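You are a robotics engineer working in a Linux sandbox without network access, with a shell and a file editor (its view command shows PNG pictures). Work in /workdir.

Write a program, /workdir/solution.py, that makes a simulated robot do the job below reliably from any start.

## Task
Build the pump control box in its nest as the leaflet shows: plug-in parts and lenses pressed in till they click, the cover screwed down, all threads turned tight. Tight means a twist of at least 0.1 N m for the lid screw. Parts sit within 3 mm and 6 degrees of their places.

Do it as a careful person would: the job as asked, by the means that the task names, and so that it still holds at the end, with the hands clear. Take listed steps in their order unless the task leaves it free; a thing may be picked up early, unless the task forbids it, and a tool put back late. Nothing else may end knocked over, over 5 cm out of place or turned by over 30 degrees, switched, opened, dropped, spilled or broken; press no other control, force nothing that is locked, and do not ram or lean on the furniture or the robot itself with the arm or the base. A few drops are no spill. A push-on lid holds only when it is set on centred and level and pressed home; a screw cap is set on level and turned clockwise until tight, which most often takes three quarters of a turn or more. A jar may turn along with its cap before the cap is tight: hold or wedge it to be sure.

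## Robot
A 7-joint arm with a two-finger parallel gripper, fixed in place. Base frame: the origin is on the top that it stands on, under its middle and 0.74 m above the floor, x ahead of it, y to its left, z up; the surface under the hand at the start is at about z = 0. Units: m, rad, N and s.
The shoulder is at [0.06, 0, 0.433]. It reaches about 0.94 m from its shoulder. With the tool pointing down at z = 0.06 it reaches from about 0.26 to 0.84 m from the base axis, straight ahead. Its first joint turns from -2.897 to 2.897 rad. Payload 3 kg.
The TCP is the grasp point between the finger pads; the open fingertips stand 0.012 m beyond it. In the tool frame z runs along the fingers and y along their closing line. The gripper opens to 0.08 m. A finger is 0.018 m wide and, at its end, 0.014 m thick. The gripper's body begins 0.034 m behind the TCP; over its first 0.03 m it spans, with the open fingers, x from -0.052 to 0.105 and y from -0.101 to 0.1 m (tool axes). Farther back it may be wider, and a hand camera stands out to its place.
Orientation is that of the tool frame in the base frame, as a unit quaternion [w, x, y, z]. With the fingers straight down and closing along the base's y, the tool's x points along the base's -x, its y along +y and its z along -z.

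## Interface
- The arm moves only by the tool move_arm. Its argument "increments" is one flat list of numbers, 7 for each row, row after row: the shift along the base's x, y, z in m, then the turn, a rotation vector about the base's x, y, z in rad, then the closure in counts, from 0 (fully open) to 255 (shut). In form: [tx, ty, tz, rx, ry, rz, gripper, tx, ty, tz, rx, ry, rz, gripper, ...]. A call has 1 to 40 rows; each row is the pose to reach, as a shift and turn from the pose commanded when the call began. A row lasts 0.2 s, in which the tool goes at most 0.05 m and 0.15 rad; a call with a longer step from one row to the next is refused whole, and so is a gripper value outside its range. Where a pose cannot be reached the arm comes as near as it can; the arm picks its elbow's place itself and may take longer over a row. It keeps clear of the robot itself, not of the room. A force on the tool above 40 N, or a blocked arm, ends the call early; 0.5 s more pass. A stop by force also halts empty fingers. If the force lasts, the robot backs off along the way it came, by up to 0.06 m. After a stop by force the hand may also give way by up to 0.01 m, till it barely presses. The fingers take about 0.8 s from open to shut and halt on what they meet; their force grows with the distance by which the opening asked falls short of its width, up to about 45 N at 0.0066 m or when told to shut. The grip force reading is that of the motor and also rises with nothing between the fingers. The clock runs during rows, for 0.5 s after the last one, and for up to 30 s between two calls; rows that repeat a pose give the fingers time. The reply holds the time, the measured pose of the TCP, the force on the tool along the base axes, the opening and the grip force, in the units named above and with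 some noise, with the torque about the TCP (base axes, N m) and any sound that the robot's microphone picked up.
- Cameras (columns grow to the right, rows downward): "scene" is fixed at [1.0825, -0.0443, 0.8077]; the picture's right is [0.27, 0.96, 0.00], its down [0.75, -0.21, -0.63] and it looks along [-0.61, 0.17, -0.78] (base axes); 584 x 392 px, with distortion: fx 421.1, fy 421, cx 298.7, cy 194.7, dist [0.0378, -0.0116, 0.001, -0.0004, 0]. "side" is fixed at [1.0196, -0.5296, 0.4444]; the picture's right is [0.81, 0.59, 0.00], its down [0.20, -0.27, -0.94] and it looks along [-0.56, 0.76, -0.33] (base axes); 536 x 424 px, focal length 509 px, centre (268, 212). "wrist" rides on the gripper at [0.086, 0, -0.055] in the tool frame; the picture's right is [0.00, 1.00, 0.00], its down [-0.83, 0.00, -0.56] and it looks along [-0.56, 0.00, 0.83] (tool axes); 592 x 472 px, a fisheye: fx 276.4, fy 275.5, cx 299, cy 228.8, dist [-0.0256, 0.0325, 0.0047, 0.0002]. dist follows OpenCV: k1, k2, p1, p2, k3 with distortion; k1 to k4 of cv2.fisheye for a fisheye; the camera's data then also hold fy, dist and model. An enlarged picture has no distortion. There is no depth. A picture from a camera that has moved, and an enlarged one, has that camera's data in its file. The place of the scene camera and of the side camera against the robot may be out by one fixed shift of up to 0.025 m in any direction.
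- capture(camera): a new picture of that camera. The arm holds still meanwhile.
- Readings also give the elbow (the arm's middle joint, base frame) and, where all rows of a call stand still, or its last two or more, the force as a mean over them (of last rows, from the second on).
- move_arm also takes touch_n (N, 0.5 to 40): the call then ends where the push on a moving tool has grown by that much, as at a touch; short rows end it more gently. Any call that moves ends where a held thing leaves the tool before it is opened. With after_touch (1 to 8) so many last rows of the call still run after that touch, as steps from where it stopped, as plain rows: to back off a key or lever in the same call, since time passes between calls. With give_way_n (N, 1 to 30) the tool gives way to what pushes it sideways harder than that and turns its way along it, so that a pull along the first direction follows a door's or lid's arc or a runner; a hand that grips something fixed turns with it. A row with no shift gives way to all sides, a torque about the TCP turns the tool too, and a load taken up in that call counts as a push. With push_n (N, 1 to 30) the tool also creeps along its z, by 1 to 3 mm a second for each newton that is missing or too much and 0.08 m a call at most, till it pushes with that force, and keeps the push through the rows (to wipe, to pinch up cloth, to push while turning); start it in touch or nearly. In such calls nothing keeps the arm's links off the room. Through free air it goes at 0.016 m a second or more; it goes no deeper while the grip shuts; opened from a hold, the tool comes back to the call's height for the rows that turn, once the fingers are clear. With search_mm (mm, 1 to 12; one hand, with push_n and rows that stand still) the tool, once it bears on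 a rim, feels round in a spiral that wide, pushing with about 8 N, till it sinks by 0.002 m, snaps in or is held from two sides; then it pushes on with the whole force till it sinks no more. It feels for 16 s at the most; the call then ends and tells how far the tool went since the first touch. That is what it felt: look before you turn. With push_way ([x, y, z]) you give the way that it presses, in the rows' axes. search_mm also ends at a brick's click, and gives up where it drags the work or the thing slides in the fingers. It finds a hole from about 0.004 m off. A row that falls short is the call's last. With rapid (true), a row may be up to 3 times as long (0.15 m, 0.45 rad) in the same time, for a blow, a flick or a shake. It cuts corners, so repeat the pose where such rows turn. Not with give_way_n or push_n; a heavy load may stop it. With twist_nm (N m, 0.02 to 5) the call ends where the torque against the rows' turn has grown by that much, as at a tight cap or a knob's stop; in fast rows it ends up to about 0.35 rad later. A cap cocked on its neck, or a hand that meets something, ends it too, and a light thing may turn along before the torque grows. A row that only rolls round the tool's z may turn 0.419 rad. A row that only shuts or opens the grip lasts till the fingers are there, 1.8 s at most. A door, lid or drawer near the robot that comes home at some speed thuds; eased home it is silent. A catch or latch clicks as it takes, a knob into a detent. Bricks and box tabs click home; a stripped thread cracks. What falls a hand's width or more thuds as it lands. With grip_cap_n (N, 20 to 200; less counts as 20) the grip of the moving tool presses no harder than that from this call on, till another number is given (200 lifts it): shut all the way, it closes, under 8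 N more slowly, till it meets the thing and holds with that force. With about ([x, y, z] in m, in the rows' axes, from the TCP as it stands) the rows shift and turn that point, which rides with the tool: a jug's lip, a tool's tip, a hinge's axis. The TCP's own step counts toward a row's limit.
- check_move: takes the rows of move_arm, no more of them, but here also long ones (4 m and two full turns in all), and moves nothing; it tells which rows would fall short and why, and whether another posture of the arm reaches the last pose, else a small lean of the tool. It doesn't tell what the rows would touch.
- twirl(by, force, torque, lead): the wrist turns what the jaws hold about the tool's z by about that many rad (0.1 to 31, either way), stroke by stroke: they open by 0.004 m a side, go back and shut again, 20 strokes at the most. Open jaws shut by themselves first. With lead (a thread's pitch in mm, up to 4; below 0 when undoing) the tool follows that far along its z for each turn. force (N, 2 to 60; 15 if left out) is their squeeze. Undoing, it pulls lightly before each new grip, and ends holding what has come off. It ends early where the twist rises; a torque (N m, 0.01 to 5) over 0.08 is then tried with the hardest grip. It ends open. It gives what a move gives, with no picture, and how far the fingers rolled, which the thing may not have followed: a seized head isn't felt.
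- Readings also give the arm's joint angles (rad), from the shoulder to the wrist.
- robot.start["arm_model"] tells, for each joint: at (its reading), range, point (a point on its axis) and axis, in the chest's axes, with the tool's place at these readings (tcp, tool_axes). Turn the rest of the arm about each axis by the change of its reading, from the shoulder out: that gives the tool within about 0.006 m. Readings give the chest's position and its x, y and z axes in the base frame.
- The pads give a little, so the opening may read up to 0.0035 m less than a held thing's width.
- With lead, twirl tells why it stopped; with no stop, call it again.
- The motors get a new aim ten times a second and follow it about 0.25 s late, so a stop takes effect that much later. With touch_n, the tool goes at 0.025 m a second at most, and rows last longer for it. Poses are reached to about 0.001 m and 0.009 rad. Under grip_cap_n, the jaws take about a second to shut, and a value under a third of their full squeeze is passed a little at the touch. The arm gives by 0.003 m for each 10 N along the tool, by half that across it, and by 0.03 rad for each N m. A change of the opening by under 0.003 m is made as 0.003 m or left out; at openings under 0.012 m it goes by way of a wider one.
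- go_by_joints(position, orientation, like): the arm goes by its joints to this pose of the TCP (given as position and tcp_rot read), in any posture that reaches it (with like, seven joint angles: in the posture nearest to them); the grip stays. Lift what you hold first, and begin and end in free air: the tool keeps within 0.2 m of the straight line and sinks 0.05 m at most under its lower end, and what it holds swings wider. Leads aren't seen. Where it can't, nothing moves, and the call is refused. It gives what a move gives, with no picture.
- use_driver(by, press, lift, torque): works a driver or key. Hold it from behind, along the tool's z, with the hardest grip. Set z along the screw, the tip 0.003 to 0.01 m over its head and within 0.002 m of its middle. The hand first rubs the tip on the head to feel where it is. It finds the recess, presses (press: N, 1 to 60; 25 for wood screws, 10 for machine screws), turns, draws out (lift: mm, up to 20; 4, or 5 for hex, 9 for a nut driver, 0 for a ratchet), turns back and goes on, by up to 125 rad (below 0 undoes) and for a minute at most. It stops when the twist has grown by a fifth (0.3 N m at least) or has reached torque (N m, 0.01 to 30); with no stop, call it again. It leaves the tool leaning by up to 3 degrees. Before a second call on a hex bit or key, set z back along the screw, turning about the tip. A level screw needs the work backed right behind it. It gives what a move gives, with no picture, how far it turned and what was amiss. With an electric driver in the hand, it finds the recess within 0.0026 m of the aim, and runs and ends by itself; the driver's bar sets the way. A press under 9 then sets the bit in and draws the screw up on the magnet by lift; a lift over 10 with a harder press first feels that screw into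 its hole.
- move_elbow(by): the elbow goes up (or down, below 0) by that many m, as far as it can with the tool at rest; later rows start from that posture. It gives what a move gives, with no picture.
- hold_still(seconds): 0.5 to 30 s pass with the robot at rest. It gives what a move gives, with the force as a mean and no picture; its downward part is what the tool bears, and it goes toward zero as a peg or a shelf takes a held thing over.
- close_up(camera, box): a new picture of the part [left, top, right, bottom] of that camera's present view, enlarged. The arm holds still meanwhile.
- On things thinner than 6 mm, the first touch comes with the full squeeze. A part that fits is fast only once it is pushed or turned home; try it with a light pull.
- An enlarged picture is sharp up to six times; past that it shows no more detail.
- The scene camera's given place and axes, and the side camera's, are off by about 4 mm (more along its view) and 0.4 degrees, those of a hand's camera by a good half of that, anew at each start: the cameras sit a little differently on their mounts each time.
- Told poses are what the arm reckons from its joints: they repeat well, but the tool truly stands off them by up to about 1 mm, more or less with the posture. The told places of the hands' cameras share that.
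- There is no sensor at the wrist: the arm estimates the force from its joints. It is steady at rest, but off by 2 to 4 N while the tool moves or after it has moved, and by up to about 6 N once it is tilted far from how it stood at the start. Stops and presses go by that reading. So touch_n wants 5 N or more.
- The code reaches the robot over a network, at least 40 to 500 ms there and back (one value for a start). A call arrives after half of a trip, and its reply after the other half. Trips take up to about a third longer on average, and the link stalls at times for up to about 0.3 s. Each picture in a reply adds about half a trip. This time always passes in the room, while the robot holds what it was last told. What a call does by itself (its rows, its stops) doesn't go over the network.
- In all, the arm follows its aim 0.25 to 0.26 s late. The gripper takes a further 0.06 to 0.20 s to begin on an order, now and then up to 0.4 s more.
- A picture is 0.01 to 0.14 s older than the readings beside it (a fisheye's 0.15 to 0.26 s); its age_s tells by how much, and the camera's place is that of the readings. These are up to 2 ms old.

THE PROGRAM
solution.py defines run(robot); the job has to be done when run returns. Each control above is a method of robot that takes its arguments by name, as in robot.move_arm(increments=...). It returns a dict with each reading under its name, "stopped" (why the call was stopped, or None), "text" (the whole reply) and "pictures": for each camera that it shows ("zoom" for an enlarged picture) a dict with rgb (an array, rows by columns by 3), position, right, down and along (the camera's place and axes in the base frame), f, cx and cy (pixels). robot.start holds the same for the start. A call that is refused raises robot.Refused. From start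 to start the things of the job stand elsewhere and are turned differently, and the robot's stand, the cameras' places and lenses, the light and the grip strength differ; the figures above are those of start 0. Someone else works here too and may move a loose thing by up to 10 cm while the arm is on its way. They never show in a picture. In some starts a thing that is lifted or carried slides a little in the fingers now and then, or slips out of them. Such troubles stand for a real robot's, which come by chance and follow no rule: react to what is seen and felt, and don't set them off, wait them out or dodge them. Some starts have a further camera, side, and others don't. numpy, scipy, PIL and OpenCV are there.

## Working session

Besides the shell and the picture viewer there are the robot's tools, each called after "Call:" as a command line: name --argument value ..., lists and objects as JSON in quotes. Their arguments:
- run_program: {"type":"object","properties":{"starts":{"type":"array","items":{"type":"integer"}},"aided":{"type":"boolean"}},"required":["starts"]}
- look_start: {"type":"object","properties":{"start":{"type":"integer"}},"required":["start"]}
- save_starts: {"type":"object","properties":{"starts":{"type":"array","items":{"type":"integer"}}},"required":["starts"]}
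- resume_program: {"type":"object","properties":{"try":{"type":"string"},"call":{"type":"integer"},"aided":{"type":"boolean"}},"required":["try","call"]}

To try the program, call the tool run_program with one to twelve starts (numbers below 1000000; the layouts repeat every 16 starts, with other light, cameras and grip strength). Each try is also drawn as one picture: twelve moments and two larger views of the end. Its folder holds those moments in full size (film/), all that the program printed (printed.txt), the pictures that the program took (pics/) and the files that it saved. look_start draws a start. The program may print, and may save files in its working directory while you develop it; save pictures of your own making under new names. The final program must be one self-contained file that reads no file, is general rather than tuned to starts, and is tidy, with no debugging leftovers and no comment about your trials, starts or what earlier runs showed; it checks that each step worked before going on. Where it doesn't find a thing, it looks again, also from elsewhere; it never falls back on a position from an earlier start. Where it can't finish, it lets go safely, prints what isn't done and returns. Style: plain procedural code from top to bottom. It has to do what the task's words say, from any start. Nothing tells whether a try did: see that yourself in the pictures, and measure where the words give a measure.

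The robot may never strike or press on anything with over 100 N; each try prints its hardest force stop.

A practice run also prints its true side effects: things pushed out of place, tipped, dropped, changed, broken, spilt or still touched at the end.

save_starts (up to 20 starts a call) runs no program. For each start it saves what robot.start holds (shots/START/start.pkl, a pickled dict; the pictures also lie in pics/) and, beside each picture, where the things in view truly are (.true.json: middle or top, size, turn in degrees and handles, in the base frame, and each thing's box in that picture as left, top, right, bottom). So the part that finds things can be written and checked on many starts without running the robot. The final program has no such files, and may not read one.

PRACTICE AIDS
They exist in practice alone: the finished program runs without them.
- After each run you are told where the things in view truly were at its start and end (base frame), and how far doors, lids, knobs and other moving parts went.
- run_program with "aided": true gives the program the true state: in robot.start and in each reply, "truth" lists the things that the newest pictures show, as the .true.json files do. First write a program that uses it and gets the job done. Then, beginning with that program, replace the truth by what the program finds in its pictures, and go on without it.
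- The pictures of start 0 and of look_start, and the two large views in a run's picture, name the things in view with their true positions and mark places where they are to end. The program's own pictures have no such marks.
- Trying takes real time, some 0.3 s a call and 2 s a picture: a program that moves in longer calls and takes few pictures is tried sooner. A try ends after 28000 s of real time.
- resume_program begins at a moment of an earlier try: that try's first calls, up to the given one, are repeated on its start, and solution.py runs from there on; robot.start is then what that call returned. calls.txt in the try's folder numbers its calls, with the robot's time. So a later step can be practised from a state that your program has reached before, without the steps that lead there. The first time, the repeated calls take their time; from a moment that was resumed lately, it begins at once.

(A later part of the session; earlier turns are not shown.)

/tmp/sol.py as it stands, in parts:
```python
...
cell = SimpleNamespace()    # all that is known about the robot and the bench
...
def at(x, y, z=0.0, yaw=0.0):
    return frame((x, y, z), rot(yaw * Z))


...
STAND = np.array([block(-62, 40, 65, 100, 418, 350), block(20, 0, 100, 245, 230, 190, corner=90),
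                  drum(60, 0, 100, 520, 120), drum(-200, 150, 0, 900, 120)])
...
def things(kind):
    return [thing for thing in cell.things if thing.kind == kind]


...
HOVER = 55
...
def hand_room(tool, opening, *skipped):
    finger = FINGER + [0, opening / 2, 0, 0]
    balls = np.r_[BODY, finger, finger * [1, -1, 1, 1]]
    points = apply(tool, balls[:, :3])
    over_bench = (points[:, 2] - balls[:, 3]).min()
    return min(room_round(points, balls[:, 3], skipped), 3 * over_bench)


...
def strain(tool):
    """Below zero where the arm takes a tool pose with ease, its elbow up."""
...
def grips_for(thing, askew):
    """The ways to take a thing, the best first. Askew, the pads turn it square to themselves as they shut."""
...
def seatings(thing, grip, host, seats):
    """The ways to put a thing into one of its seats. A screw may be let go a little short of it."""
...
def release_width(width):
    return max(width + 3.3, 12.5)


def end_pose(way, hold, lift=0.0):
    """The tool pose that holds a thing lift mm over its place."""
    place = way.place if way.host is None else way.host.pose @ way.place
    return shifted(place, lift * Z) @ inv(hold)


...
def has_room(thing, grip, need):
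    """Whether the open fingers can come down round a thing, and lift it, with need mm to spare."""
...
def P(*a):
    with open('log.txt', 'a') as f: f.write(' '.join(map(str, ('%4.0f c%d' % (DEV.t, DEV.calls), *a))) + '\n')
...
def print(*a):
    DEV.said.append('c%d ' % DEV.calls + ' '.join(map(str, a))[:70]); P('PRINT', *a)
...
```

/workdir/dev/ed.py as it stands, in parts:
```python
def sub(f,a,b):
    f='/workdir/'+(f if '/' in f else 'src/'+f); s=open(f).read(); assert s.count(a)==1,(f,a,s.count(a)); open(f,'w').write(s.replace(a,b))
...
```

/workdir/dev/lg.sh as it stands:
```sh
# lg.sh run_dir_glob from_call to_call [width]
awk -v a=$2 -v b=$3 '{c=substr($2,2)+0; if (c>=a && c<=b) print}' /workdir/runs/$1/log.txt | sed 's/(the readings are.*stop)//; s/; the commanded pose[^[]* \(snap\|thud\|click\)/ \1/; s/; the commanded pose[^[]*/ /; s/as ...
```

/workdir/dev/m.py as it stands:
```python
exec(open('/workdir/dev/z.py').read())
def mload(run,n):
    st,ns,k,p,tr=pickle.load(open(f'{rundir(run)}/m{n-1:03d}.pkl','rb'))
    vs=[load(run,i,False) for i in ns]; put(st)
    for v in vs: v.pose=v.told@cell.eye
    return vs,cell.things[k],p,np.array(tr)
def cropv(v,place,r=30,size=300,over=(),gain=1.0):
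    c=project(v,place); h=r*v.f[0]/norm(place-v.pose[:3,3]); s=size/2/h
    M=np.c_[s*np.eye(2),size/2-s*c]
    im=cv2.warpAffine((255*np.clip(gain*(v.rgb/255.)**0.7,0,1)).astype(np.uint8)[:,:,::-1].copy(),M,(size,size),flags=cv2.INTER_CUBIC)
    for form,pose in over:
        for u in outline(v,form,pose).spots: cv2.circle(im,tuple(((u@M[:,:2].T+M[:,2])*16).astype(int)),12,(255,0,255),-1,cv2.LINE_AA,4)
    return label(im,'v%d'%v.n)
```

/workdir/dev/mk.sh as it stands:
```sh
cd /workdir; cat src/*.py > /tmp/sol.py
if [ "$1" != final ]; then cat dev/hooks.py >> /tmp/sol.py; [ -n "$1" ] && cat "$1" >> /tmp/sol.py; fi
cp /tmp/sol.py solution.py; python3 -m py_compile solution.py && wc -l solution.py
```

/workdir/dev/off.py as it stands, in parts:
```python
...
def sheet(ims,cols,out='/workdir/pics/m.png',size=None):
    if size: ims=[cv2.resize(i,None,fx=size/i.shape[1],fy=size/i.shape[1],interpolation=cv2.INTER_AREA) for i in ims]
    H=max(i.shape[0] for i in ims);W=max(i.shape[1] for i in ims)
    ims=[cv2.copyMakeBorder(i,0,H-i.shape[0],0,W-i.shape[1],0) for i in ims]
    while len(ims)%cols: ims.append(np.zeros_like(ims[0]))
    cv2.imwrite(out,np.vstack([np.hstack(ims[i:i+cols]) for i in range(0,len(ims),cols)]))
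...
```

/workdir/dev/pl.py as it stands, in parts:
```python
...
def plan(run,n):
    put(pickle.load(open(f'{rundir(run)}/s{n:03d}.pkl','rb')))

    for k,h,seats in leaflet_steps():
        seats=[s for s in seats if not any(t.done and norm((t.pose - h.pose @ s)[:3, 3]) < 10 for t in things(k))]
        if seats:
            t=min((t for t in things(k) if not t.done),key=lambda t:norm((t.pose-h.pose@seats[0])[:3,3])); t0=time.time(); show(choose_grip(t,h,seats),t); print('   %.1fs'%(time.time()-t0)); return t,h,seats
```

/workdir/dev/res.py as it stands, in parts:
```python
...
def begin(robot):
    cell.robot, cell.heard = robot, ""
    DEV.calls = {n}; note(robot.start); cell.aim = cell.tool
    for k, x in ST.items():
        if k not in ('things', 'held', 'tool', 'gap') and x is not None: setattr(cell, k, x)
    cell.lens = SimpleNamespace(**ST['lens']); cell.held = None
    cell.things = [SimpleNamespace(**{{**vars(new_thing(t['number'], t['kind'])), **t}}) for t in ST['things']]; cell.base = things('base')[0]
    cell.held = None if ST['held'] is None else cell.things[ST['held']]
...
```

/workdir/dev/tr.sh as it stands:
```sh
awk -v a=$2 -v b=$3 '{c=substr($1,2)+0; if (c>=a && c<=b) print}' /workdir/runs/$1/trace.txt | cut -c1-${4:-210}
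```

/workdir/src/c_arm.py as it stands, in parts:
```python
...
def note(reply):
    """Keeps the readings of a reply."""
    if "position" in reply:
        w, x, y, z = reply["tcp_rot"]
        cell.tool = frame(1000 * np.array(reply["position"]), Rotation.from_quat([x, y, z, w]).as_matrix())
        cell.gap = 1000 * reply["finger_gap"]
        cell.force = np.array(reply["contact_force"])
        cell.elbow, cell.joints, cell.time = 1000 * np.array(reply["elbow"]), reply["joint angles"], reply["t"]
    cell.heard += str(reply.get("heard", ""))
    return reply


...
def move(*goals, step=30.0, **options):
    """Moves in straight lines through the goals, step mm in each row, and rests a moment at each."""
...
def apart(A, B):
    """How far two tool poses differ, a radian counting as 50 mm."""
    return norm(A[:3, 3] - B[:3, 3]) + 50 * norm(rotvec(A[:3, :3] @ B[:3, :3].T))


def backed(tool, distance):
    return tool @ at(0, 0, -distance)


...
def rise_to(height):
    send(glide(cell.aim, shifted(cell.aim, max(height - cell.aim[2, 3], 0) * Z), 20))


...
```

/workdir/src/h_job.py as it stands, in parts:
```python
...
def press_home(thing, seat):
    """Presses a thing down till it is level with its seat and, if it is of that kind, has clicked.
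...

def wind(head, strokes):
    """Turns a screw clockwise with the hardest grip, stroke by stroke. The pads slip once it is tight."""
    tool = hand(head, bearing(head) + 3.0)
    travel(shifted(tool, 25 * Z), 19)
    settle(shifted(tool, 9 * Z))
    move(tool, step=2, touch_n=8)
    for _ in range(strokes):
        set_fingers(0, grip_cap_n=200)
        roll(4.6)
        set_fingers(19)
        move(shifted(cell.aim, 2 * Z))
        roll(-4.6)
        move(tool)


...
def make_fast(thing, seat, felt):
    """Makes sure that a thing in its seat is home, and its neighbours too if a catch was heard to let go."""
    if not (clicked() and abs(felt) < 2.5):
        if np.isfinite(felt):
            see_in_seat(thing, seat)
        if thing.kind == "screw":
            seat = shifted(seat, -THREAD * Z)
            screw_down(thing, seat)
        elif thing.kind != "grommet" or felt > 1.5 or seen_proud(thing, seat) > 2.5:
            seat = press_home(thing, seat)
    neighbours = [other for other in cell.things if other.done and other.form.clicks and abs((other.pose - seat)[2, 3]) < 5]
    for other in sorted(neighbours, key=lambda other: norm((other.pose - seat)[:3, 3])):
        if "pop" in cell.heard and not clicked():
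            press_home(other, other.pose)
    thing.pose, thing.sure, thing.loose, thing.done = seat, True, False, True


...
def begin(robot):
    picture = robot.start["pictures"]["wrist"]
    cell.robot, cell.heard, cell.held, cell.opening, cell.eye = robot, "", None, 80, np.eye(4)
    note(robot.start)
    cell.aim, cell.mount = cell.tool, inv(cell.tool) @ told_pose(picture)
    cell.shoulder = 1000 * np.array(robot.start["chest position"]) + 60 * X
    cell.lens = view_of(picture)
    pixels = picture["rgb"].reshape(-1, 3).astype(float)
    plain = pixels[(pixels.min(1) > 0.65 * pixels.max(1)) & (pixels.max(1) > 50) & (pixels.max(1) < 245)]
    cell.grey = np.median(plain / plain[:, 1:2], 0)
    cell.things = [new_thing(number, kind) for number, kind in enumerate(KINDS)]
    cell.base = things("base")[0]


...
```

```bash
cd /workdir && sh dev/lg.sh 047_start105 0 999; cat runs/047_start105/printed.txt; echo; sh dev/lg.sh 046_start109 56 480 150
```

```text
c313 >> None pop [393.5 268.9 51.1] gap 12.8 [-0.6 -4.6 5.3]
c319 see_in_seat v318 0.91 [-0.1 -0.2 3.7 -0.3 -0. 0.1] 
c325 press 6 [405.7 269.9 60.3] F [0.3 0.3 5.8] 
c329 bear 32 4 [405.8 270.1 59. ] F [-2.8 -3.4 32.5]
c333 tips 0.4 
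c339 press 6 [405.2 269.8 58.9] F [-1.6 -2.3 5.5] 
c342 bear 32 3 [405.4 269.8 58.8] F [-3.4 -5.8 31.1]
c345 tips 0.2 
c353 press 6 [405.9 306.2 79.2] F [ 0. -1.3 6.5] 
c355 >> None snap [406. 306. 78.2] gap 0.0 [-2.9 -3.4 21.3]
c356 bear 32 3 [406. 306. 78.2] F [-1.9 -2.1 16.4]
c359 tips 0.6 
c359 heard snappopsnap
c361 see_in_seat v360 0.91 [ 1.4 1. 0.7 -0.3 0.1 0.1] 
c366 press 6 [405. 269.5 58.9] F [-1.9 -2.5 6.3] 
c369 bear 32 3 [405. 269.5 58.7] F [-7.7 -6.6 33.3]
c372 tips 0.1 
c379 press 6 [405. 270.4 59.1] F [-0.8 -0.5 5.5] 
c382 bear 32 3 [405. 270.4 58.9] F [-7.1 -3.9 32.5]
c385 tips 0.3 
c391 press 6 [405.9 305.7 78.1] F [-0.8 -2.2 5.7] 
c394 bear 32 3 [405.9 305.8 78. ] F [-4.7 -7.9 31.3]
c397 tips 0.4 
c403 press 6 [406. 306.6 78.2] F [-0.5 -2. 6.2] 
c406 bear 32 3 [406. 306.7 78.1] F [-5.2 -4.7 31.3]
c410 tips 0.5 
c420 press 6 [452.4 310.9 66.9] F [-1.7 -2.9 7.5] 
c424 bear 32 4 [452.4 310.7 66.7] F [-6.5 -5.1 31.9]
c429 tips 0.1 
c434 press 6 [452.7 309.4 67.1] F [-0.6 -1.9 6.6] 
c437 bear 32 3 [452.7 309.5 66.9] F [-5.1 -7.2 31.1]
c440 tips 0.3 
c445 press 6 [497.2 270.1 59.1] F [-1.3 -3.3 5.8] 
c448 bear 32 3 [497.3 270.2 58.9] F [-7.3 -7.4 30.1]
c452 tips 0.3 
c457 press 6 [496.5 270. 59.1] F [-0.7 -0.7 4.8] 
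c460 bear 32 3 [496.6 270. 58.9] F [-9.3 -4.8 31.7]
c463 tips 0.3 
c471 press 6 [498.6 309.2 71.1] F [-0.7 -1. 4.8] 
c474 bear 32 3 [498.7 309.2 71. ] F [-8.9 -5.8 31. ]
c477 tips 0.4 
c484 press 6 [498.3 308.7 71.2] F [-0.1 -1.4 6. ] 
c488 bear 32 4 [498.3 308.8 71.1] F [-4.9 -5.6 31.7]
c492 tips 0.5 
c492 heard snappop

c58 fit calibrate base v7 0.82/0.93 [-0.1 -0.2 0. 0. 0. -0.1]
c58 fit calibrate base v7 0.61/0.93 [ 0.1 0.2 0. 0. 0. -0. ]
c58 calibrate 7 base [450.7 264.9 0.2 0.2] eye [-0.9 0.5 5. ] [0.27, 0.03, 0.12] mounts [ 86. -0.6 -55.1 84.9 0.4 -55.5 86. 0.5 -55. ] 
c58 ==== grommet real 137
c58 grip grommet at [336.5 127.2 0. 168. ] yaw -12 pitch 0 side 0 w 11 d 12 open 23 P0>0 
c61 grip grommet at [337.4 127.5 0. 167.8] yaw -12 pitch 0 side 0 w 11 d 12 open 23 P0>0 
c65 take gap 10.4 
c68 check_grip v67 kept 0.80 slid 0.80 [-0.4 0.2 0. ] [ 0. 0. -0.]
c68 fit line_up base v67 0.80/0.41 [0. 0.8 0. 0. 0. 0. ]
c74 press 6 [405. 191.2 32. ] F [-1.2 -0.9 5.8] 
c76 bear 14 2 [405.1 191.3 32. ] F [-2.6 -0.8 14. ]
c77 feel_in True proud -0.2 
c81 see_in_seat v80 0.79 [-0.1 -0.4 -0.5 0. 0. -0. ] 
c81 ==== grommet real 168
c81 grip grommet at [291.8 109.1 0. 29.1] yaw 29 pitch 10 side 0 w 11 d 12 open 23 P0>0 
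c84 grip grommet at [291.5 109.5 0. 29.1] yaw 29 pitch 10 side 0 w 11 d 12 open 23 P0>0 
c88 take gap 10.4 
c89 >> row 6: the held thing left the tool [442.2 186.6 85.3] gap 0.0 [-0.1 0.1 -1.2]
c89 PRINT grommet: row 6: the held thing left the tool 
c94 scan v93 grommet[450 164 13 177] P1 (3.1s)
c97 scan v96 MOVED grommet[444 164 0 175] (3.6s)
c104 fit likely_near grommet v93 0.73/1.00 [ 0.1 -0.2 0.5 0.1 1.2 0.5]
c104 fit likely_near grommet v93 0.10/0.91 [-0.7 1.9 0.1 8.5 -0. -0.1]
c104 fit likely_near grommet v93 0.10/0.81 [ 0.2 2.3 -0.7 10.7 -1.1 0.1]
c104 fit likely_near grommet v93 0.00/1.00 [-0. 0.4 0.1 0.1 0. -0. ]
c104 fit flat_on grommet v93 0.72/1.00 [-0. 0. 0.2 0. -0. -0.1]
c104 fit flat_on grommet v93 0.70/1.00 [-0. 0. -0. 0. -0. -0.1]
c104 make_out grommet [93, 96, 99, 103] at [442. 187. 0.] [444.9 164.3 9. ] P0 tilt 0 0.70/1.00 true [] (8s)
c104 grip grommet at [444.9 164.3 0. 175. ] yaw -5 pitch 0 side -0 w 11 d 5 open 18 P0>0 
c107 grip grommet at [444.9 164.3 0. 175. ] yaw -5 pitch 0 side -0 w 11 d 5 open 18 P0>0 
c111 take gap 10.1 
c114 check_grip v113 kept 0.72 slid 0.78 [-1.1 0.2 0. ] [-0. -0. -0.]
c114 fit line_up base v113 0.85/0.30 [ 0.1 -0.2 0. 0. 0. -0.1]
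c117 press 6 [450.2 191.4 56.5] F [-0.7 0.2 5. ] 
c118 bear 14 1 [450.3 191.4 56.4] F [-2.2 -0.4 13.2]
c119 feel_in True proud 16.2 
c136 PRINT grommet: it is not in its seat
c143 scan v142 (3.2s)
c146 scan v145 (3.5s)
c149 fit likely_near grommet v139 0.21/0.98 [-0.9 -0.3 -1. 0.2 -0.1 0.2]
c149 fit likely_near grommet v139 0.32/0.86 [ 0.1 2.3 0.1 6.9 -1.7 0.7]
c149 fit likely_near grommet v139 0.11/0.81 [-0. 2.1 0.1 6.1 -0.7 -0.2]
c149 fit likely_near grommet v139 0.00/0.47 [ 0. 0. 0. 0. 0. -0.]
c149 fit likely_near grommet v139 0.04/0.85 [ -1.1 -5.8 2.3 -12. 1.9 -1.9]
c149 fit flat_on grommet v139 0.80/0.99 [ 0. 0.2 -0. 0. -0. -0. ]
c149 fit flat_on grommet v139 0.77/0.79 [-0. 0. -0.1 -0. 0. 0. ]
c149 make_out grommet [139, 142, 145, 148] at [451. 192. 0.] [453.3 206.2 19.7] P1 tilt 0 0.77/0.79 true [] (9s)
c149 grip grommet at [452. 215.1 19.7 7.9] yaw 98 pitch -0 side 0 w 26 d 5 open 38 final False short 0 P1>1 (3.1s)
c152 grip grommet at [452. 215.1 19.7 7.9] yaw 98 pitch -0 side 0 w 26 d 5 open 38 final False short 0 P1>1 (3.0s)
c156 take gap 25.0 (6.3s)
c159 >> row 7: TOUCH [433.7 113.6 18.5] gap 25.0 [-1. -2. 1.1]
c165 scan v164 grommet[451 118 6 -73] P1 (3.6s)
c175 fit likely_near grommet v164 0.78/1.00 [ 0.4 0.6 -0.2 0.2 -0.1 0. ]
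c175 fit likely_near grommet v164 0.05/0.54 [ 0.4 3. -3.5 11.2 1. 0. ]
c175 fit likely_near grommet v164 0.07/0.61 [ 1.8 3. -3.5 11.8 -2.5 -0.3]
c175 fit likely_near grommet v164 0.00/0.48 [ 0. 0. 0. 0. 0. -0.]
c175 fit likely_near grommet v164 0.06/1.00 [ 0.6 -1.9 -4.6 8.2 1.7 4.5]
c175 fit likely_near grommet v164 0.01/0.88 [-0.9 2.4 2.2 -2.6 -4.2 0.4]
c175 fit flat_on grommet v164 0.79/1.00 [-0. 0. 0. 0. 0. -0.]
c175 fit flat_on grommet v164 0.72/1.00 [ 0. 0. 0.1 0. 0.1 -0. ]
c175 make_out grommet [164, 168, 171, 174] at [441. 116. 0.] [442.1 115.7 5.5] P1 tilt 0 0.72/1.00 true [] (9s)
c175 grip grommet at [450.7 118.2 5.5 -73.3] yaw 107 pitch -0 side -0 w 18 d 11 open 30 final False short 0 P1>1 (9.9s)
c178 grip grommet at [450.7 118.2 5.5 -73.3] yaw 107 pitch -0 side -0 w 18 d 11 open 30 final False short 0 P1>1 (10.5s)
c182 take gap 17.4 (20.5s)
c187 >> row 7: LIMIT at 40 N [481. 115.3 13.8] gap 17.4 [-0.4 -0.9 -1.1]
c187 PRINT grommet: the hand has met something hard
c190 >> row 7: TOUCH [441. 25.7 13.6] gap 17.4 [-0.7 -0.3 1.4]
c196 scan v195 grommet[446 25 6 -86] P1 (2.0s)
c205 fit likely_near grommet v195 0.73/1.00 [-0.2 0.5 -0.3 -0.6 -0.1 -0.3]
c205 fit likely_near grommet v195 0.00/0.00 [ 0. -0. 0. 0. 0. 0.]
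c205 fit likely_near grommet v195 0.00/0.00 [ 0. -0. 0. 0. 0. 0.]
c205 fit likely_near grommet v195 0.00/0.82 [ 0. 0. 0. 0. 0. -0.]
c205 fit likely_near grommet v195 0.05/0.60 [ 2.1 2.2 -1.9 7.8 -0.3 -1.5]
c205 fit likely_near grommet v195 0.03/0.28 [-0.5 -0. -0.1 0.1 -4.1 -2.3]
c205 fit likely_near grommet v195 0.00/1.00 [-0. 0. 0. 0. -0. -0.]
c205 fit flat_on grommet v195 0.73/1.00 [-0. -0.2 -0. -0. 0.1 -0. ]
c205 fit flat_on grommet v195 0.65/1.00 [ 0.1 -0. -0.1 -0. 0.3 -0. ]
c205 make_out grommet [195, 198, 201, 204] at [441. 25. 0.] [437. 25. 5.5] P1 tilt 0 0.64/1.00 true [] (9s)
c205 grip grommet at [446. 25.6 5.5 93.7] yaw 94 pitch 0 side 0 w 18 d 11 open 30 final False short 0 P1>1 (10.3s)
c208 grip grommet at [446. 25.6 5.5 93.7] yaw 94 pitch 0 side 0 w 18 d 11 open 30 final False short 0 P1>1 (10.2s)
c211 PRINT grommet: the fingers have not found it
c216 scan v215 grommet[475 85 6 90] P1 (1.8s)
c226 fit likely_near grommet v215 0.72/1.00 [-0.1 0.7 -0.4 0.9 -0. -0.1]
c226 fit likely_near grommet v215 0.00/0.00 [ 0. -0. 0. 0. 0. 0.]
c226 fit likely_near grommet v215 0.00/0.00 [ 0. -0. 0. 0. 0. 0.]
c226 fit likely_near grommet v215 0.00/0.75 [ 0. 0.5 0.5 -0.1 -0.1 0.1]
c226 fit likely_near grommet v215 0.01/0.59 [-0.1 -0.8 -3.9 2. 0.3 -0. ]
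c226 fit likely_near grommet v215 0.00/0.00 [-0. 0. 0. 0. -0. -0.]
c226 fit likely_near grommet v215 0.00/1.00 [ 0.8 -0.6 0. -0.1 -0.1 0.1]
c226 fit flat_on grommet v215 0.72/1.00 [-0. -0.1 -0.1 0. 0.1 -0. ]
c226 fit flat_on grommet v215 0.66/1.00 [ 0.1 -0. -0.1 0. 0.1 -0. ]
c226 make_out grommet [215, 218, 222, 225] at [437. 25. 0.] [484.5 85. 5.5] P1 tilt 0 0.66/1.00 true [] (9s)
c226 grip grommet at [493.5 85. 5.5 90. ] yaw -90 pitch 0 side -0 w 18 d 11 open 30 final False short 0 P1>1 (11.2s)
c230 grip grommet at [493.5 85. 5.5 90. ] yaw -90 pitch 0 side -0 w 18 d 11 open 30 final False short 0 P1>1 (11.8s)
c234 take gap 17.4 (23.2s)
c243 scan v242 grommet[478 26 6 94] P1 (2.0s)
c254 fit likely_near grommet v242 0.80/1.00 [-0.1 0.2 -0.2 -0.9 -0. 0.6]
c254 fit likely_near grommet v242 0.00/0.00 [ 0. -0. 0. 0. 0. 0.]
c254 fit likely_near grommet v242 0.00/0.00 [ 0. -0. 0. 0. 0. 0.]
c254 fit likely_near grommet v242 0.00/0.00 [ 0. 0. 0. 0. 0. -0.]
c254 fit likely_near grommet v242 0.02/0.55 [-0.2 0.4 -2.5 5. 1.2 0.7]
c254 fit likely_near grommet v242 0.00/0.00 [-0. 0. 0. 0. -0. -0.]
c254 fit likely_near grommet v242 0.00/1.00 [-0. 0. 0. 0. -0. -0.]
c254 fit likely_near grommet v242 0.00/1.00 [ 0. -0.1 -0. -0. -0. 0. ]
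c254 fit flat_on grommet v242 0.79/1.00 [-0. 0.3 -0.1 0. 0. 0. ]
c254 fit flat_on grommet v242 0.75/1.00 [-0. 0. -0.1 0. 0. 0. ]
c254 make_out grommet [242, 246, 250, 253] at [481. 26. 0.] [486.9 26. 5.5] P1 tilt 0 0.75/1.00 true [] (10s)
c254 grip grommet at [478. 25.5 5.5 93.8] yaw -176 pitch -28 side -0 w 26 d 11 open 38 final False short 0 P1>0 (4.8s)
c259 grip grommet at [478. 25.5 5.5 93.8] yaw -176 pitch -28 side -0 w 26 d 11 open 38 final False short 0 P1>0 (3.3s)
c263 take gap 25.5 (8.3s)
c264 >> row 17: the held thing left the tool [553.6 22.9 68.1] gap 1.6 [-0.2 0. 0. ]
c264 PRINT grommet: row 17: the held thing left the tool 
c269 scan v268 grommet[487 34 0 30] (3.7s)
c279 fit likely_near grommet v268 0.78/1.00 [-0.3 -0.1 0.2 0.2 0.4 0.2]
c279 fit likely_near grommet v268 0.25/0.23 [-3.7 -1.7 -0.9 -0.2 0.7 0.9]
c279 fit likely_near grommet v268 0.07/0.39 [-4.8 3.7 -5.8 -2.4 1.4 1.5]
c279 fit likely_near grommet v268 0.00/0.00 [ 0. 0. 0. 0. 0. -0.]
c279 fit likely_near grommet v268 0.08/0.80 [ 1.2 0.2 -3.4 4.8 0.7 1.9]
c279 fit likely_near grommet v268 0.05/0.11 [-0.3 -1. 0.8 0.1 -0.2 0.2]
c279 fit likely_near grommet v268 0.00/0.89 [-0. 0. 0. 0. -0. -0.]
c279 fit likely_near grommet v268 0.00/1.00 [-0.4 0.8 0.9 0.2 0.2 0.1]
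c279 fit likely_near grommet v268 0.15/1.00 [ 0.9 3.9 -1.2 4.7 -1.2 0.7]
c279 fit flat_on grommet v268 0.78/1.00 [ 0. -0. 0.1 0. -0. -0.1]
c279 fit flat_on grommet v268 0.78/1.00 [-0. -0. -0. 0. -0. -0.]
c279 make_out grommet [268, 271, 275, 278] at [550. 27. 0.] [486.8 34.2 9. ] P0 tilt 0 0.78/1.00 true [] (10s)
c279 grip grommet at [486.8 34.2 0. 29.9] yaw 30 pitch -0 side 0 w 11 d 12 open 23 P0>0 
c282 grip grommet at [486.8 34.2 0. 29.9] yaw 30 pitch -0 side 0 w 11 d 12 open 23 P0>0 
c286 take gap 10.4 
c289 check_grip v288 kept 0.77 slid 0.78 [-0.6 0.1 0. ] [-0. 0. -0.]
c289 fit line_up base v288 0.79/0.28 [-0. 0.1 0. 0. 0. -0. ]
c294 press 6 [451.4 191.3 32.1] F [-1.7 -0.5 5.8] 
c296 bear 14 2 [451.6 191.2 32.1] F [-2. -0.3 13.2]
c298 feel_in True proud -0.3 
c302 see_in_seat v301 0.78 [ 0.4 0.5 0.3 -0. -0. 0.1] 
c302 ==== grommet real 699
c302 grip grommet at [203.4 99.2 0. 40.8] yaw 41 pitch 45 side 0 w 11 d 12 open 23 final False short 0 P0>0 
c305 grip grommet at [203.8 100. 0. 41.1] yaw 41 pitch 45 side 0 w 11 d 12 open 23 final False short 0 P0>0 
c309 >> row 5: the held thing left the tool [234.8 126.6 50.9] gap 0.0 [ 0.8 -0.4 -1.5]
c309 PRINT grommet: row 5: the held thing left the tool 
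c314 scan v313 (7.8s)
c317 scan v316 (8.3s)
c320 scan v319 (3.2s)
c324 scan v323 (7.8s)
c324 fit likely_near grommet v313 0.09/0.74 [ 1.9 0.4 -0.9 -5.3 2.4 3. ]
c324 fit likely_near grommet v313 0.00/0.00 [ 0. 0. 0. 0. 0. -0.]
c324 fit likely_near grommet v313 0.38/0.94 [-1.6 -4.3 0.5 -1.3 4.8 19.8]
c324 make_out grommet [313, 316, 319, 323] at [271. 265. 0.] NONE true [] (48s)
c329 scan v328 grommet[219 112 0 41] (11.6s)
c340 fit likely_near grommet v328 0.90/0.87 [-1.5 -3.9 -2.8 -1.2 0.6 -1.3]
c340 fit likely_near grommet v328 0.00/0.00 [ 0. 0. 0. 0. 0. -0.]
c340 fit likely_near grommet v328 0.36/0.78 [-1.3 -3.6 -1.5 -1.4 -0.2 3.8]
c340 fit flat_on grommet v328 0.67/0.58 [-0. 0. 0.1 0. -0. -0. ]
c340 fit flat_on grommet v328 0.20/0.64 [ 0.3 -0.3 0. -0. 0. 0.2]
c340 make_out grommet [328, 332, 336, 339] at [ 91. 265. 0.] [135.2 210.6 77.9] P0 tilt 0 0.67/0.58 true [] (51s)
c340 grip none (5.2s)
c340 PRINT grommet: there is no room to take it
c344 scan v343 (5.3s)
c347 scan v346 grommet[219 112 0 42] (10.3s)
c353 fit likely_near grommet v343 0.90/0.93 [-1.7 -4.5 -3.4 -1. 0.6 -1.4]
c353 fit likely_near grommet v343 0.00/0.00 [ 0. 0. 0. 0. 0. -0.]
c353 fit likely_near grommet v343 0.25/0.81 [-1. -2.8 -1.3 -0.1 1.2 2.4]
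c353 fit flat_on grommet v343 0.57/0.58 [-0. 0.1 0.2 0. -0. -0.3]
c353 fit flat_on grommet v343 0.24/0.64 [ 0.2 -0.2 0. -0. 0. 0.2]
c353 make_out grommet [343, 346, 349, 352] at [ 91. 265. 0.] [135.2 210.3 77.8] P0 tilt 0 0.57/0.58 true [] (55s)
c353 grip none (5.0s)
c353 PRINT grommet: there is no room to take it
c357 scan v356 (5.2s)
c360 scan v359 (5.5s)
c364 scan v363 (7.4s)
c368 untangle [1.22, -0.05, 0.25, 2.38, 0.02, 0.81, -3.02] 
c372 scan v371 (5.3s)
c372 fit likely_near grommet v356 0.72/0.51 [-0.2 0.1 -0.3 0.5 0.4 0.1]
c372 fit likely_near grommet v356 0.00/0.00 [ 0. 0. 0. 0. 0. -0.]
c372 fit likely_near grommet v356 0.24/1.00 [-2.7 -2.8 -1. -1.2 8.3 -4.1]
c372 fit flat_on grommet v356 0.71/0.50 [ 0. 0.1 0.1 0. -0. -0.1]
c372 fit flat_on grommet v356 0.21/0.44 [ 0.2 -0.3 0. -0. 0. 0.4]
c372 make_out grommet [356, 359, 363, 371] at [ 91. 265. 0.] [135. 210.4 77.5] P0 tilt 0 0.71/0.50 true [] (51s)
c372 grip none (5.2s)
c372 PRINT grommet: there is no room to take it
c376 scan v375 (5.1s)
c379 scan v378 (6.8s)
c382 scan v381 (4.9s)
c385 scan v384 grommet[219 112 0 41] (8.3s)
c385 fit likely_near grommet v375 0.86/0.70 [-0.4 -0.7 -0.7 -0.9 1. -1.7]
c385 fit likely_near grommet v375 0.00/0.00 [ 0. 0. 0. 0. 0. -0.]
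c385 fit likely_near grommet v375 0.27/0.83 [-0. -0.5 0.7 -2. 2.4 -0.7]
c385 fit flat_on grommet v375 0.84/0.70 [-0. -0. 0.2 -0. -0. 0.6]
c385 fit flat_on grommet v375 0.82/0.69 [ 0.4 0.8 0. -0. -0. 1.4]
c385 make_out grommet [375, 378, 381, 384] at [ 91. 265. 0.] [218.9 112.5 9. ] P0 tilt 0 0.82/0.70 true [] (7s)
c385 grip grommet at [218.9 112.5 0. 41.1] yaw -139 pitch -20 side 0 w 11 d 8 open 18 P0>0 
c388 grip grommet at [218.9 112.5 0. 41.1] yaw -139 pitch -20 side 0 w 11 d 8 open 18 P0>0 
c392 take gap 10.4 
c396 check_grip v395 kept 0.61 slid 0.65 [-1.3 0.2 0.5] [ 0. -0. -0.]
c396 fit line_up base v395 0.74/0.35 [0.7 0.2 0. 0. 0. 0. ]
c401 press 6 [488.3 191.3 37.7] F [-5.6 -0.4 5.6] 
c403 bear 14 2 [488.1 191.2 36.7] F [-6.7 -1.3 13.2]
c406 feel_in True proud 1.2 
c410 see_in_seat v409 0.78 [ 0. -0.2 0.1 0.2 -0. 0.3] 
c410 ==== board real 1223
c410 grip board at [203.7 304.9 0. -1.8] yaw -2 pitch 0 side 0 w 20 d 14 open 32 P0>0 
c413 grip board at [203.6 305. 0. -1.7] yaw -2 pitch 0 side 0 w 20 d 14 open 32 P0>0 
c417 take gap 19.8 
c421 check_grip v420 kept 0.75 slid 0.58 [-0.2 1.8 -0. ] [ 0. -0. 0.]
c421 fit line_up base v420 0.91/0.30 [-0.7 -0.5 0. 0. 0. 0.4]
c426 press 6 [452.2 271.9 53.7] F [ 1.4 -1.2 5.8] 
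c427 >> row 9: it sank and bears again, or is held from two sides [451.8 270. 45.7] gap 19.8 [0.6 0. 0.6]
c427 press 9 [451.8 270. 45.7] F [0.6 0. 0.6] 
c430 bear 14 3 [452.1 270.1 45.5] F [-1.5 -1.4 14.8]
c432 feel_in True proud -0.7 
c436 see_in_seat v435 0.81 [ 0.8 0.9 -0.4 -0.1 -0.2 -0.5] 
c442 press 6 [450.8 270.2 60.3] F [-2.2 -0.9 6. ] 
c444 bear 14 2 [450.8 270.2 60.3] F [-3.8 -0.1 13.3]
c447 tips 0.1 
c447 ==== relay real 1295
c447 grip relay at [606. 354.7 0. 14.4] yaw 14 pitch 0 side 0 w 17 d 14 open 29 P0>0 
c450 grip relay at [606.6 355.3 0. 13. ] yaw 13 pitch 0 side 0 w 17 d 14 open 29 P0>0 
c454 take gap 16.4 
c457 check_grip v456 kept 0.77 slid 0.77 [-0.3 0.1 -0. ] [-0. -0. -0.]
c457 fit line_up board v456 0.89/0.65 [ 0.9 0.8 0. 0. 0. -0.4]
c460 press 6 [498.5 307.9 62.1] F [-1.3 -1.5 6.5] 
c462 >> None snap [498.9 308.2 55.9] gap 16.4 [-1.1 -1.2 9.1]
c464 bear 32 4 [498.9 308.2 55.9] F [-0.9 -3.3 15.3]
c466 feel_in True proud 0.4 
c468 ==== capacitor real 1328
c468 grip capacitor at [777.4 148.5 0. -7.2] yaw -22 pitch 0 side 0 w 28 d 14 open 40 P0>0 
c471 grip capacitor at [777.7 148.2 0. -12.5] yaw -27 pitch 0 side 0 w 28 d 14 open 40 P0>0 
c475 take gap 26.8 
c478 check_grip v477 kept 0.64 slid 0.70 [ 0. 0. -0.1] [0. 0. 0.]
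c478 fit line_up board v477 0.80/0.64 [0.1 0.4 0. 0. 0. 0.1]
```

```bash
cd /workdir && grep -h "choose_grip fuse" runs/04[026]*/log.txt | grep "final True" | sed 's/.*pitch \(-\?[0-9]*\) side.* d \([0-9]*\) open \([0-9]*\).*/\1 d\2 open\3/' | sort | uniq -c | sort -k2; cat dev/pl.py; cat dev/z.py | head -50; sh dev/tr.sh 047_start105 324 333;  sh dev/tr.sh 047_start105 352 357
```

```text
     12 -0 d10 open22
      2 -20 d5 open17
      4 -20 d7 open17
      4 -20 d7 open22
      2 -28 d5 open18
     52 0 d10 open22
      4 20 d5 open35
      2 20 d5 open36
      5 20 d7 open17
      4 28 d10 open35
     16 28 d7 open17
     10 28 d7 open36
      2 34 d5 open18
      2 34 d5 open36
      6 34 d7 open17
     16 34 d7 open36
exec(open('/workdir/dev/off.py').read())
import glob
def show(r,t):
    if r[0] is None: print(t.kind,'none'); return
    g,w=r; e=end_pose(w,g.hold)
    print(t.kind,xyy(t.pose).round(),'yaw %.0f pitch %.0f w %.0f d %.0f open %.0f'%(np.degrees(heading(-g.tool[:3,0])),np.degrees(np.arcsin(g.tool[2,0])),g.width,g.depth,g.opening),'askew',g.rough,'final',bool(w.host),'room pick %.1f put %.1f'%(hand_room(g.tool,g.opening,t),hand_room(e,release_width(g.width),t)),'put yaw %.0f'%np.degrees(heading(-e[:3,0])), g.hold[:3,3].round(1))
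def plan(run,n):
    put(pickle.load(open(f'{rundir(run)}/s{n:03d}.pkl','rb')))

    for k,h,seats in leaflet_steps():
        seats=[s for s in seats if not any(t.done and norm((t.pose - h.pose @ s)[:3, 3]) < 10 for t in things(k))]
        if seats:
            t=min((t for t in things(k) if not t.done),key=lambda t:norm((t.pose-h.pose@seats[0])[:3,3])); t0=time.time(); show(choose_grip(t,h,seats),t); print('   %.1fs'%(time.time()-t0)); return t,h,seats
exec(open('/workdir/dev/off.py').read())
def crop(run,n,place,r=30,size=520,gain=1.0,over=None):
    v=load(run,n); c=project(v,place); h=r*v.f[0]/norm(place-v.pose[:3,3]); s=size/2/h
    M=np.c_[s*np.eye(2),size/2-s*c]
    im=cv2.warpAffine((255*np.clip(gain*(v.rgb/255.)**0.6,0,1)).astype(np.uint8)[:,:,::-1].copy(),M,(size,size),flags=cv2.INTER_CUBIC)
    for form,pose in (over or []):
        e=outline(v,form,pose)
        for u in e.spots: cv2.circle(im,tuple(((u@M[:,:2].T+M[:,2])*16).astype(int)),16,(255,0,255),-1,cv2.LINE_AA,4)
    return label(im,'v%d'%n)
c324 613.8 press_with_fingertips/press [405.5 269.7  60.4] roll 0.91 lean [ 0.2 -0.1] gap 0.0 F [2.4 1.1 3.1] q [0.81, 0.61, -0.05, 2.46, 0.48, 0.07, -1.29] 
c325 616.2 press_with_fingertips/press [405.7 269.9  60.3] roll 0.91 lean [0.2 0.1] gap 0.0 F [0.3 0.3 5.8] q [0.81, 0.61, -0.05, 2.46, 0.48, 0.08, -1.29] 
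c326 618.1 bear/bear [405.7 270.   59.1] roll 0.91 lean [ 0.3 -0.2] gap 0.0 F [-1.   0.4 14. ] q [0.8, 0.62, -0.05, 2.46, 0.48, 0.07, -1.29] 
c327 620.0 bear/bear [405.8 270.   59. ] roll 0.91 lean [ 0.1 -0.2] gap 0.0 F [-0.4 -1.9 24.1] q [0.81, 0.62, -0.06, 2.46, 0.47, 0.07, -1.28] 
c328 621.5 bear/bear [405.8 270.1  59. ] roll 0.91 lean [ 0.1 -0.2] gap 0.0 F [-2.2 -2.9 29.7] q [0.81, 0.62, -0.05, 2.46, 0.47, 0.07, -1.28] 
c329 622.5 bear/bear [405.8 270.1  59. ] roll 0.91 lean [ 0.2 -0.2] gap 0.0 F [-2.8 -3.4 32.5] q [0.81, 0.62, -0.05, 2.46, 0.47, 0.07, -1.28] 
c330 624.2 bear/bear [405.9 270.1  59.1] roll 0.91 lean [ 0.  -0.2] gap 0.0 F [ 2.5 -0.7  8.5] q [0.82, 0.62, -0.06, 2.46, 0.47, 0.07, -1.28] 
c331 625.2 bear/bear [405.9 270.   59.1] roll 0.91 lean [ 0. -0.] gap 0.0 F [1.3 1.1 5.8] q [0.81, 0.62, -0.06, 2.46, 0.47, 0.08, -1.28] 
c332 626.3 bear/bear [405.7 269.7  59.1] roll 0.91 lean [ 0. -0.] gap 0.0 F [1.8 1.4 3.4] q [0.81, 0.62, -0.06, 2.46, 0.47, 0.08, -1.28] 
c333 627.8 press_with_fingertips/move [404.2 269.   98.1] roll 0.91 lean [-0.1  0.1] gap 0.0 F [ 0.8  0.3 -0.3] q [0.88, 0.49, -0.13, 2.52, 0.43, 0.15, -1.24] 
c352 659.5 press_with_fingertips/press [405.7 306.2  79.2] roll 1.63 lean [-0.1 -0.1] gap 0.0 F [ 0.1 -1.2  6.3] q [0.79, 0.57, -0.04, 2.44, 0.13, 0.14, -1.73] 
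c353 662.1 press_with_fingertips/press [405.9 306.2  79.2] roll 1.63 lean [-0.1 -0.1] gap 0.0 F [ 0.  -1.3  6.5] q [0.79, 0.57, -0.04, 2.44, 0.13, 0.14, -1.73] 
c354 664.0 bear/bear [406.1 306.1  79.1] roll 1.63 lean [-0.1 -0.2] gap 0.0 F [-0.4 -1.2 13.7] q [0.79, 0.57, -0.04, 2.44, 0.13, 0.14, -1.73] 
c355 665.9 bear/bear [406.  306.   78.2] roll 1.63 lean [-0.  -0.1] gap 0.0 F [-2.9 -3.4 21.3] q [0.79, 0.57, -0.04, 2.44, 0.13, 0.13, -1.73] 
c356 667.1 bear/bear [406.  306.   78.2] roll 1.63 lean [-0.  -0.1] gap 0.0 F [-1.9 -2.1 16.4] q [0.78, 0.57, -0.04, 2.44, 0.13, 0.13, -1.73] 
c357 668.4 bear/bear [406.  306.   78.2] roll 1.63 lean [-0.1 -0.1] gap 0.0 F [-0.5 -1.9  6.5] q [0.79, 0.57, -0.04, 2.44, 0.13, 0.14, -1.72] 
```

```bash
cd /workdir && cp /tmp/src_046/c_arm.py /tmp/src_046/h_job.py src/ && python - <<'E'
exec(open('/workdir/dev/ed.py').read())
sub('c_arm.py','''    cell.heard += str(reply.get("heard", ""))
''','''    sound = str(reply.get("heard", ""))
    cell.heard, cell.popped = cell.heard + sound, cell.popped or "pop" in sound
''')
sub('h_job.py','''def wind(head, strokes):''','''def press_again(thing):
    """A catch has been heard to let go: presses on a thing and on all the parts that have clicked in beside it."""
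    for part in cell.things:
        if part.form.clicks and (part is thing or part.done) and abs((part.pose - thing.pose)[2, 3]) < 5:
            cell.heard = ""
            press_home(part, part.pose)
    cell.popped = False


def wind(head, strokes):''')
sub('h_job.py','''    thing.pose, thing.sure, thing.loose, thing.done = seat, True, False, True
''','''    thing.pose, thing.sure, thing.loose = seat, True, False
    if cell.popped:
        press_again(thing)
    thing.done = True
''')
sub('h_job.py','''    cell.robot, cell.heard, cell.held, cell.opening, cell.eye = robot, "", None, 80, np.eye(4)
''','''    cell.robot, cell.heard, cell.popped, cell.held, cell.opening, cell.eye = robot, "", False, None, 80, np.eye(4)
''')
E
sed -i 's/cell.robot, cell.heard = robot, ""/cell.robot, cell.heard, cell.popped = robot, "", False/' dev/res.py; sh dev/mk.sh; cat dev/off.py | head -40
cat > /tmp/p.py <<'E'
exec(open('/workdir/dev/pl.py').read())
for run,n in (('46_105',287),):
    t,h,seats=plan(run,n)
    grips=grips_for(t,False)
    for g in grips[:400]:
        ws=seatings(t,g,h,seats)
        best=max([(min(hand_room(T, release_width(g.width), t) for T in (e, backed(e,12), backed(e,30))), strain(e)) for w in ws for e in [end_pose(w,g.hold)] if strain(e)<0] or [(-9,0)])
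        if best[0]>0.3: print('pitch %.0f d %.0f cost %.1f room %.2f hold'%(np.degrees(np.arcsin(g.tool[2,0])),g.depth,g.cost,best[0]), g.hold[:3,3].round(1), has_room(t,g,1.5))
E
python /tmp/p.py
```

```text
1979 solution.py
import sys,glob,pickle,time,os
G=globals()
for f in sorted(glob.glob('/workdir/src/[a-z]_*.py')): exec(compile(open(f).read(),f,'exec'),G)
np.set_printoptions(precision=2,suppress=True,linewidth=170)
cell.mount=frame((86, 0, -55), np.array([[0, 1, 0], [-0.8269, 0, -0.5624], [-0.5624, 0, 0.8269]]).T); cell.eye=np.eye(4); cell.shoulder=np.array([60.,0,433])
def V(s,n):
    v=pickle.load(open(f'/workdir/data/{s}/{n}.pkl' if not n.startswith('/') else n,'rb')); v.pose=v.told@cell.eye; v.soft=cv2.GaussianBlur(np.sqrt(v.rgb.astype(np.float32)),(0,0),0.8); v.tints={}; v.name=n; return v
def TRUTH(s): return pickle.load(open(f'/workdir/data/{s}/truth.pkl','rb'))
NAMES={'cable grommet':'grommet','control board':'board','control box cover':'cover','fuse carrier':'fuse','motor relay':'relay','program module':'module','plug-in capacitor':'capacitor','green lamp lens':'green lens','red lamp lens':'red lens','lid screw':'screw'}
def tpose(t):
    c=np.array(t['centre'])*1000; k=NAMES.get(t['name'],t['name']); return k,at(c[0],c[1],4 if k in('screw','green lens','red lens') else 0,np.radians(t['yaw']))
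def draw(v,form,pose,im=None,s=1,col=(255,0,255),others=()):
    if im is None: im=cv2.resize(v.rgb,None,fx=s,fy=s,interpolation=cv2.INTER_CUBIC)[:,:,::-1].copy()
    e=outline(v,form,pose,others)
    for u,o in zip((e.spots+.5)*s-.5,e.outer):
        cv2.circle(im,tuple((u*16).astype(int)),16,col if o else (0,255,255),-1,cv2.LINE_AA,4)
    return im
def sheet(ims,cols,out='/workdir/pics/m.png',size=None):
    if size: ims=[cv2.resize(i,None,fx=size/i.shape[1],fy=size/i.shape[1],interpolation=cv2.INTER_AREA) for i in ims]
    H=max(i.shape[0] for i in ims);W=max(i.shape[1] for i in ims)
    ims=[cv2.copyMakeBorder(i,0,H-i.shape[0],0,W-i.shape[1],0) for i in ims]
    while len(ims)%cols: ims.append(np.zeros_like(ims[0]))
    cv2.imwrite(out,np.vstack([np.hstack(ims[i:i+cols]) for i in range(0,len(ims),cols)]))
def label(im,t):
    cv2.putText(im,t,(4,22),0,0.8,(0,0,0),4); cv2.putText(im,t,(4,22),0,0.8,(0,255,255),2); return im
def xyy(T): return np.array([*T[:3,3],np.degrees(heading(T[:3,0]))])

def balance(s):
    flat=V(s,'sw2').rgb.reshape(-1,3).astype(float); plain=flat[(flat.min(1)>0.65*flat.max(1))&(flat.max(1)>50)&(flat.max(1)<245)]
    cell.grey=np.median(plain/plain[:,1:2],0)
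def ortho(v,F,x0,x1,y0,y1,res,step=10):
    a,b=np.meshgrid(np.arange(x0,x1,res),np.arange(y1,y0,-res)); uv=project(v,apply(F,np.stack([a,b,0*a],-1))).astype(np.float32)
    im=cv2.remap(v.rgb,uv,None,cv2.INTER_CUBIC)[:,:,::-1].copy()
    for x in range(-2000,2000,step):
        if x0<x<x1:
            cv2.putText(im,str(x),(int((x-x0)/res)-12,12),0,0.35,(0,255,255),1) if x%(2*step)==0 else 0
            for y in range(-2000,2000,step):
                if y0<y<y1:
                    cv2.circle(im,(int(round((x-x0)/res)),int(round((y1-y)/res))),1,(255,0,255),-1)
                    if x-step<=x0 and y%(2*step)==0: cv2.putText(im,str(y),(0,int((y1-y)/res)+4),0,0.35,(0,255,255),1)
fuse [848. 185.   0.  18.] yaw 18 pitch -20 w 10 d 7 open 17 askew False final True room pick 3.2 put 0.7 put yaw 0 [-0.4  0.  30.3]
   1.7s
pitch -20 d 7 cost 4.9 room 0.72 hold [-0.4  0.  30.3] True
pitch -20 d 5 cost 5.1 room 0.78 hold [ 0.1  0.  32.2] True
pitch 20 d 7 cost 5.3 room 0.72 hold [ 0.4 -0.  30.3] True
pitch 20 d 5 cost 5.6 room 0.78 hold [-0.1 -0.  32.2] True
pitch 34 d 10 cost 5.7 room 0.35 hold [-4.2  0.  26.1] True
pitch 28 d 7 cost 5.8 room 0.91 hold [-3.2 -0.  29.5] True
pitch 28 d 5 cost 6.0 room 0.70 hold [-4.6 -0.  31.1] True
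pitch 34 d 7 cost 6.1 room 0.87 hold [-6.1 -0.  28.4] True
pitch 34 d 5 cost 6.3 room 1.33 hold [-7.5 -0.  29.9] True
```

```bash
cd /workdir && cat > /tmp/x105.py <<'E'
def run(robot):
    begin(robot)
    cell.heard = "snappop"; cell.popped = True
    thing = cell.held; cell.opening = 12.8
    board = things("board")[0]
    seat = min((board.pose @ at(x, -4, 2, t) for x in (-46, 46) for t in (0, np.pi)), key=lambda s: apart(s, cell.tool @ cell.grip))
    cell.held = None; thing.pose = cell.tool @ cell.grip
    move(backed(cell.aim, 12), backed(cell.aim, HOVER), step=12)
    make_fast(thing, seat, 0.6)
    P('heard', cell.heard, cell.popped)
    rise_to(200)
E
python dev/res.py 46_105 312 /tmp/x105.py
```

```text
2007 solution.py
046_start105
```

Call:
resume_program --try "046_start105" --call 312

```text
start 105: the program ran to its end; ended at 809 s after 131 calls; force stops 0; side effects: none; picture: runs/048_start105/film.png
truly, at the start (base frame, m): cable grommet middle [0.268, 0.185, 0.009], turned -31.0 degrees; cable grommet middle [0.327, 0.115, 0.009], turned -20.0 degrees; cable grommet middle [0.213, 0.103, 0.009], turned -8.0 degrees; control board middle [0.201, 0.287, 0.014], turned -12.0 degrees; control box cover middle [-0.012, 0.269, 0.029], turned 7.0 degrees; mains plug middle [0.647, 0.182, 0.013], turned -17.0 degrees; motor plug middle [0.586, 0.055, 0.013], turned -30.0 degrees; sensor plug middle [0.74, 0.264, 0.013], turned -3.0 degrees; fuse carrier middle [0.721, 0.134, 0.012], turned -24.0 degrees; fuse carrier middle [0.845, 0.185, 0.012], turned 18.0 degrees; motor relay middle [0.622, 0.231, 0.018], turned 7.0 degrees; program module middle [0.742, 0.232, 0.016], turned 1.0 degrees; plug-in capacitor middle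 [0.789, 0.357, 0.022], turned 6.0 degrees; green lamp lens middle [0.625, 0.3, 0.014], turned 0.0 degrees; red lamp lens middle [0.67, 0.3, 0.014], turned 0.0 degrees; lid screw middle [0.715, 0.3, 0.016], turned 0.0 degrees
truly, at the end (base frame, m): cable grommet middle [0.451, 0.191, 0.023], turned 0.0 degrees; cable grommet middle [0.405, 0.191, 0.023], turned 0.0 degrees; cable grommet middle [0.497, 0.191, 0.023], turned 180.0 degrees; control board middle [0.451, 0.274, 0.034], turned 0.0 degrees; control box cover middle [-0.012, 0.269, 0.029], turned 7.0 degrees; mains plug middle [0.647, 0.182, 0.013], turned -17.0 degrees; motor plug middle [0.586, 0.055, 0.013], turned -30.0 degrees; sensor plug middle [0.74, 0.264, 0.013], turned -3.0 degrees; fuse carrier middle [0.496, 0.27, 0.034], turned 0.0 degrees; fuse carrier middle [0.405, 0.27, 0.034], turned 0.0 degrees; motor relay middle [0.497, 0.308, 0.04], turned 0.0 degrees; program module middle [0.451, 0.31, 0.038], turned 0.0 degrees; plug-in capacitor middle [0.405, 0.306, 0.044], turned 32.0 degrees; green lamp lens middle [0.625, 0.3, 0.014], turned 0.0 degrees; red lamp lens middle [0.67, 0.3, 0.014], turned 0.0 degrees; lid screw middle [0.715, 0.3, 0.016], turned 0.0 degrees
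```

```bash
cd /workdir && sh dev/lg.sh 048_start105 0 999; cat runs/048_start105/printed.txt; cat > /tmp/p.py <<'E'
exec(open('/workdir/dev/m.py').read())
vs,t,p,tr=mload('46_109',340)
pl=np.array([135.2,210.6,77.9])
sheet([cropv(v,pl,45,400) for v in vs]+[cropv(v,np.array([219,112,9.]),45,400) for v in vs],4)
print(STAND)
E
python /tmp/p.py
```

```text
c313 >> None pop [393.5 268.9 51.1] gap 12.8 [-0.6 -4.6 5.3]
c321 press 6 [498.2 308.9 71.1] F [-0.1 -0.1 6. ] 
c325 bear 32 4 [498.7 308.9 71. ] F [-5.1 -2.9 31.9]
c329 tips 0.4 
c341 press 6 [497.5 308.4 71.1] F [-2.6 -1.4 6.2] 
c344 bear 32 3 [497.5 308.4 71. ] F [-9.8 -5.4 30.5]
c348 tips 0.4 
c359 press 6 [452.3 310.2 67.2] F [-1.2 -1.5 6.2] 
c362 bear 32 3 [452.3 310.1 67.1] F [-6.4 -3.7 30.5]
c366 tips 0.5 
c372 press 6 [452.6 309.5 66.9] F [-1.3 -1.9 6.1] 
c375 bear 32 3 [452.6 309.7 66.8] F [-5.8 -7.3 30.6]
c379 tips 0.2 
c388 press 6 [496.9 269.4 59.3] F [-1.9 -1.1 6.5] 
c391 bear 32 3 [496.9 269.4 59.1] F [-7.6 -5.8 30.9]
c394 tips 0.5 
c401 press 6 [497.5 270.1 59. ] F [-1.7 -1.4 6.1] 
c404 bear 32 3 [497.6 270.1 58.8] F [-7.3 -6.1 30.4]
c407 tips 0.2 
c413 press 6 [405.3 269.9 59.6] F [-0.2 -2.1 7.2] 
c416 bear 32 3 [405.5 269.8 59. ] F [-3.3 -6.7 31.5]
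c419 tips 0.4 
c424 press 6 [404.5 270. 58.9] F [-0.1 -1.8 6.2] 
c427 bear 32 3 [404.5 270. 58.7] F [-6.1 -5.7 32.9]
c430 tips 0.1 
c436 press 6 [406. 306.2 79.3] F [-1.4 -2.1 6.3] 
c438 >> None snap [406. 306. 78.1] gap 0.0 [-2.1 -5.3 22.6]
c440 bear 32 4 [406. 305.9 78.1] F [-0.2 -3.5 14.3]
c443 tips 0.5 
c443 heard snap False
[[ -62.    40.    82.5  209.   175.    17.5    0.     0.     0. ]
 [  20.     0.   172.5  115.    95.    72.5   90.     0.     0. ]
 [  60.     0.   310.    60.    60.   210.    60.     0.     0. ]
 [-200.   150.   450.    60.    60.   450.    60.     0.     0. ]]
```

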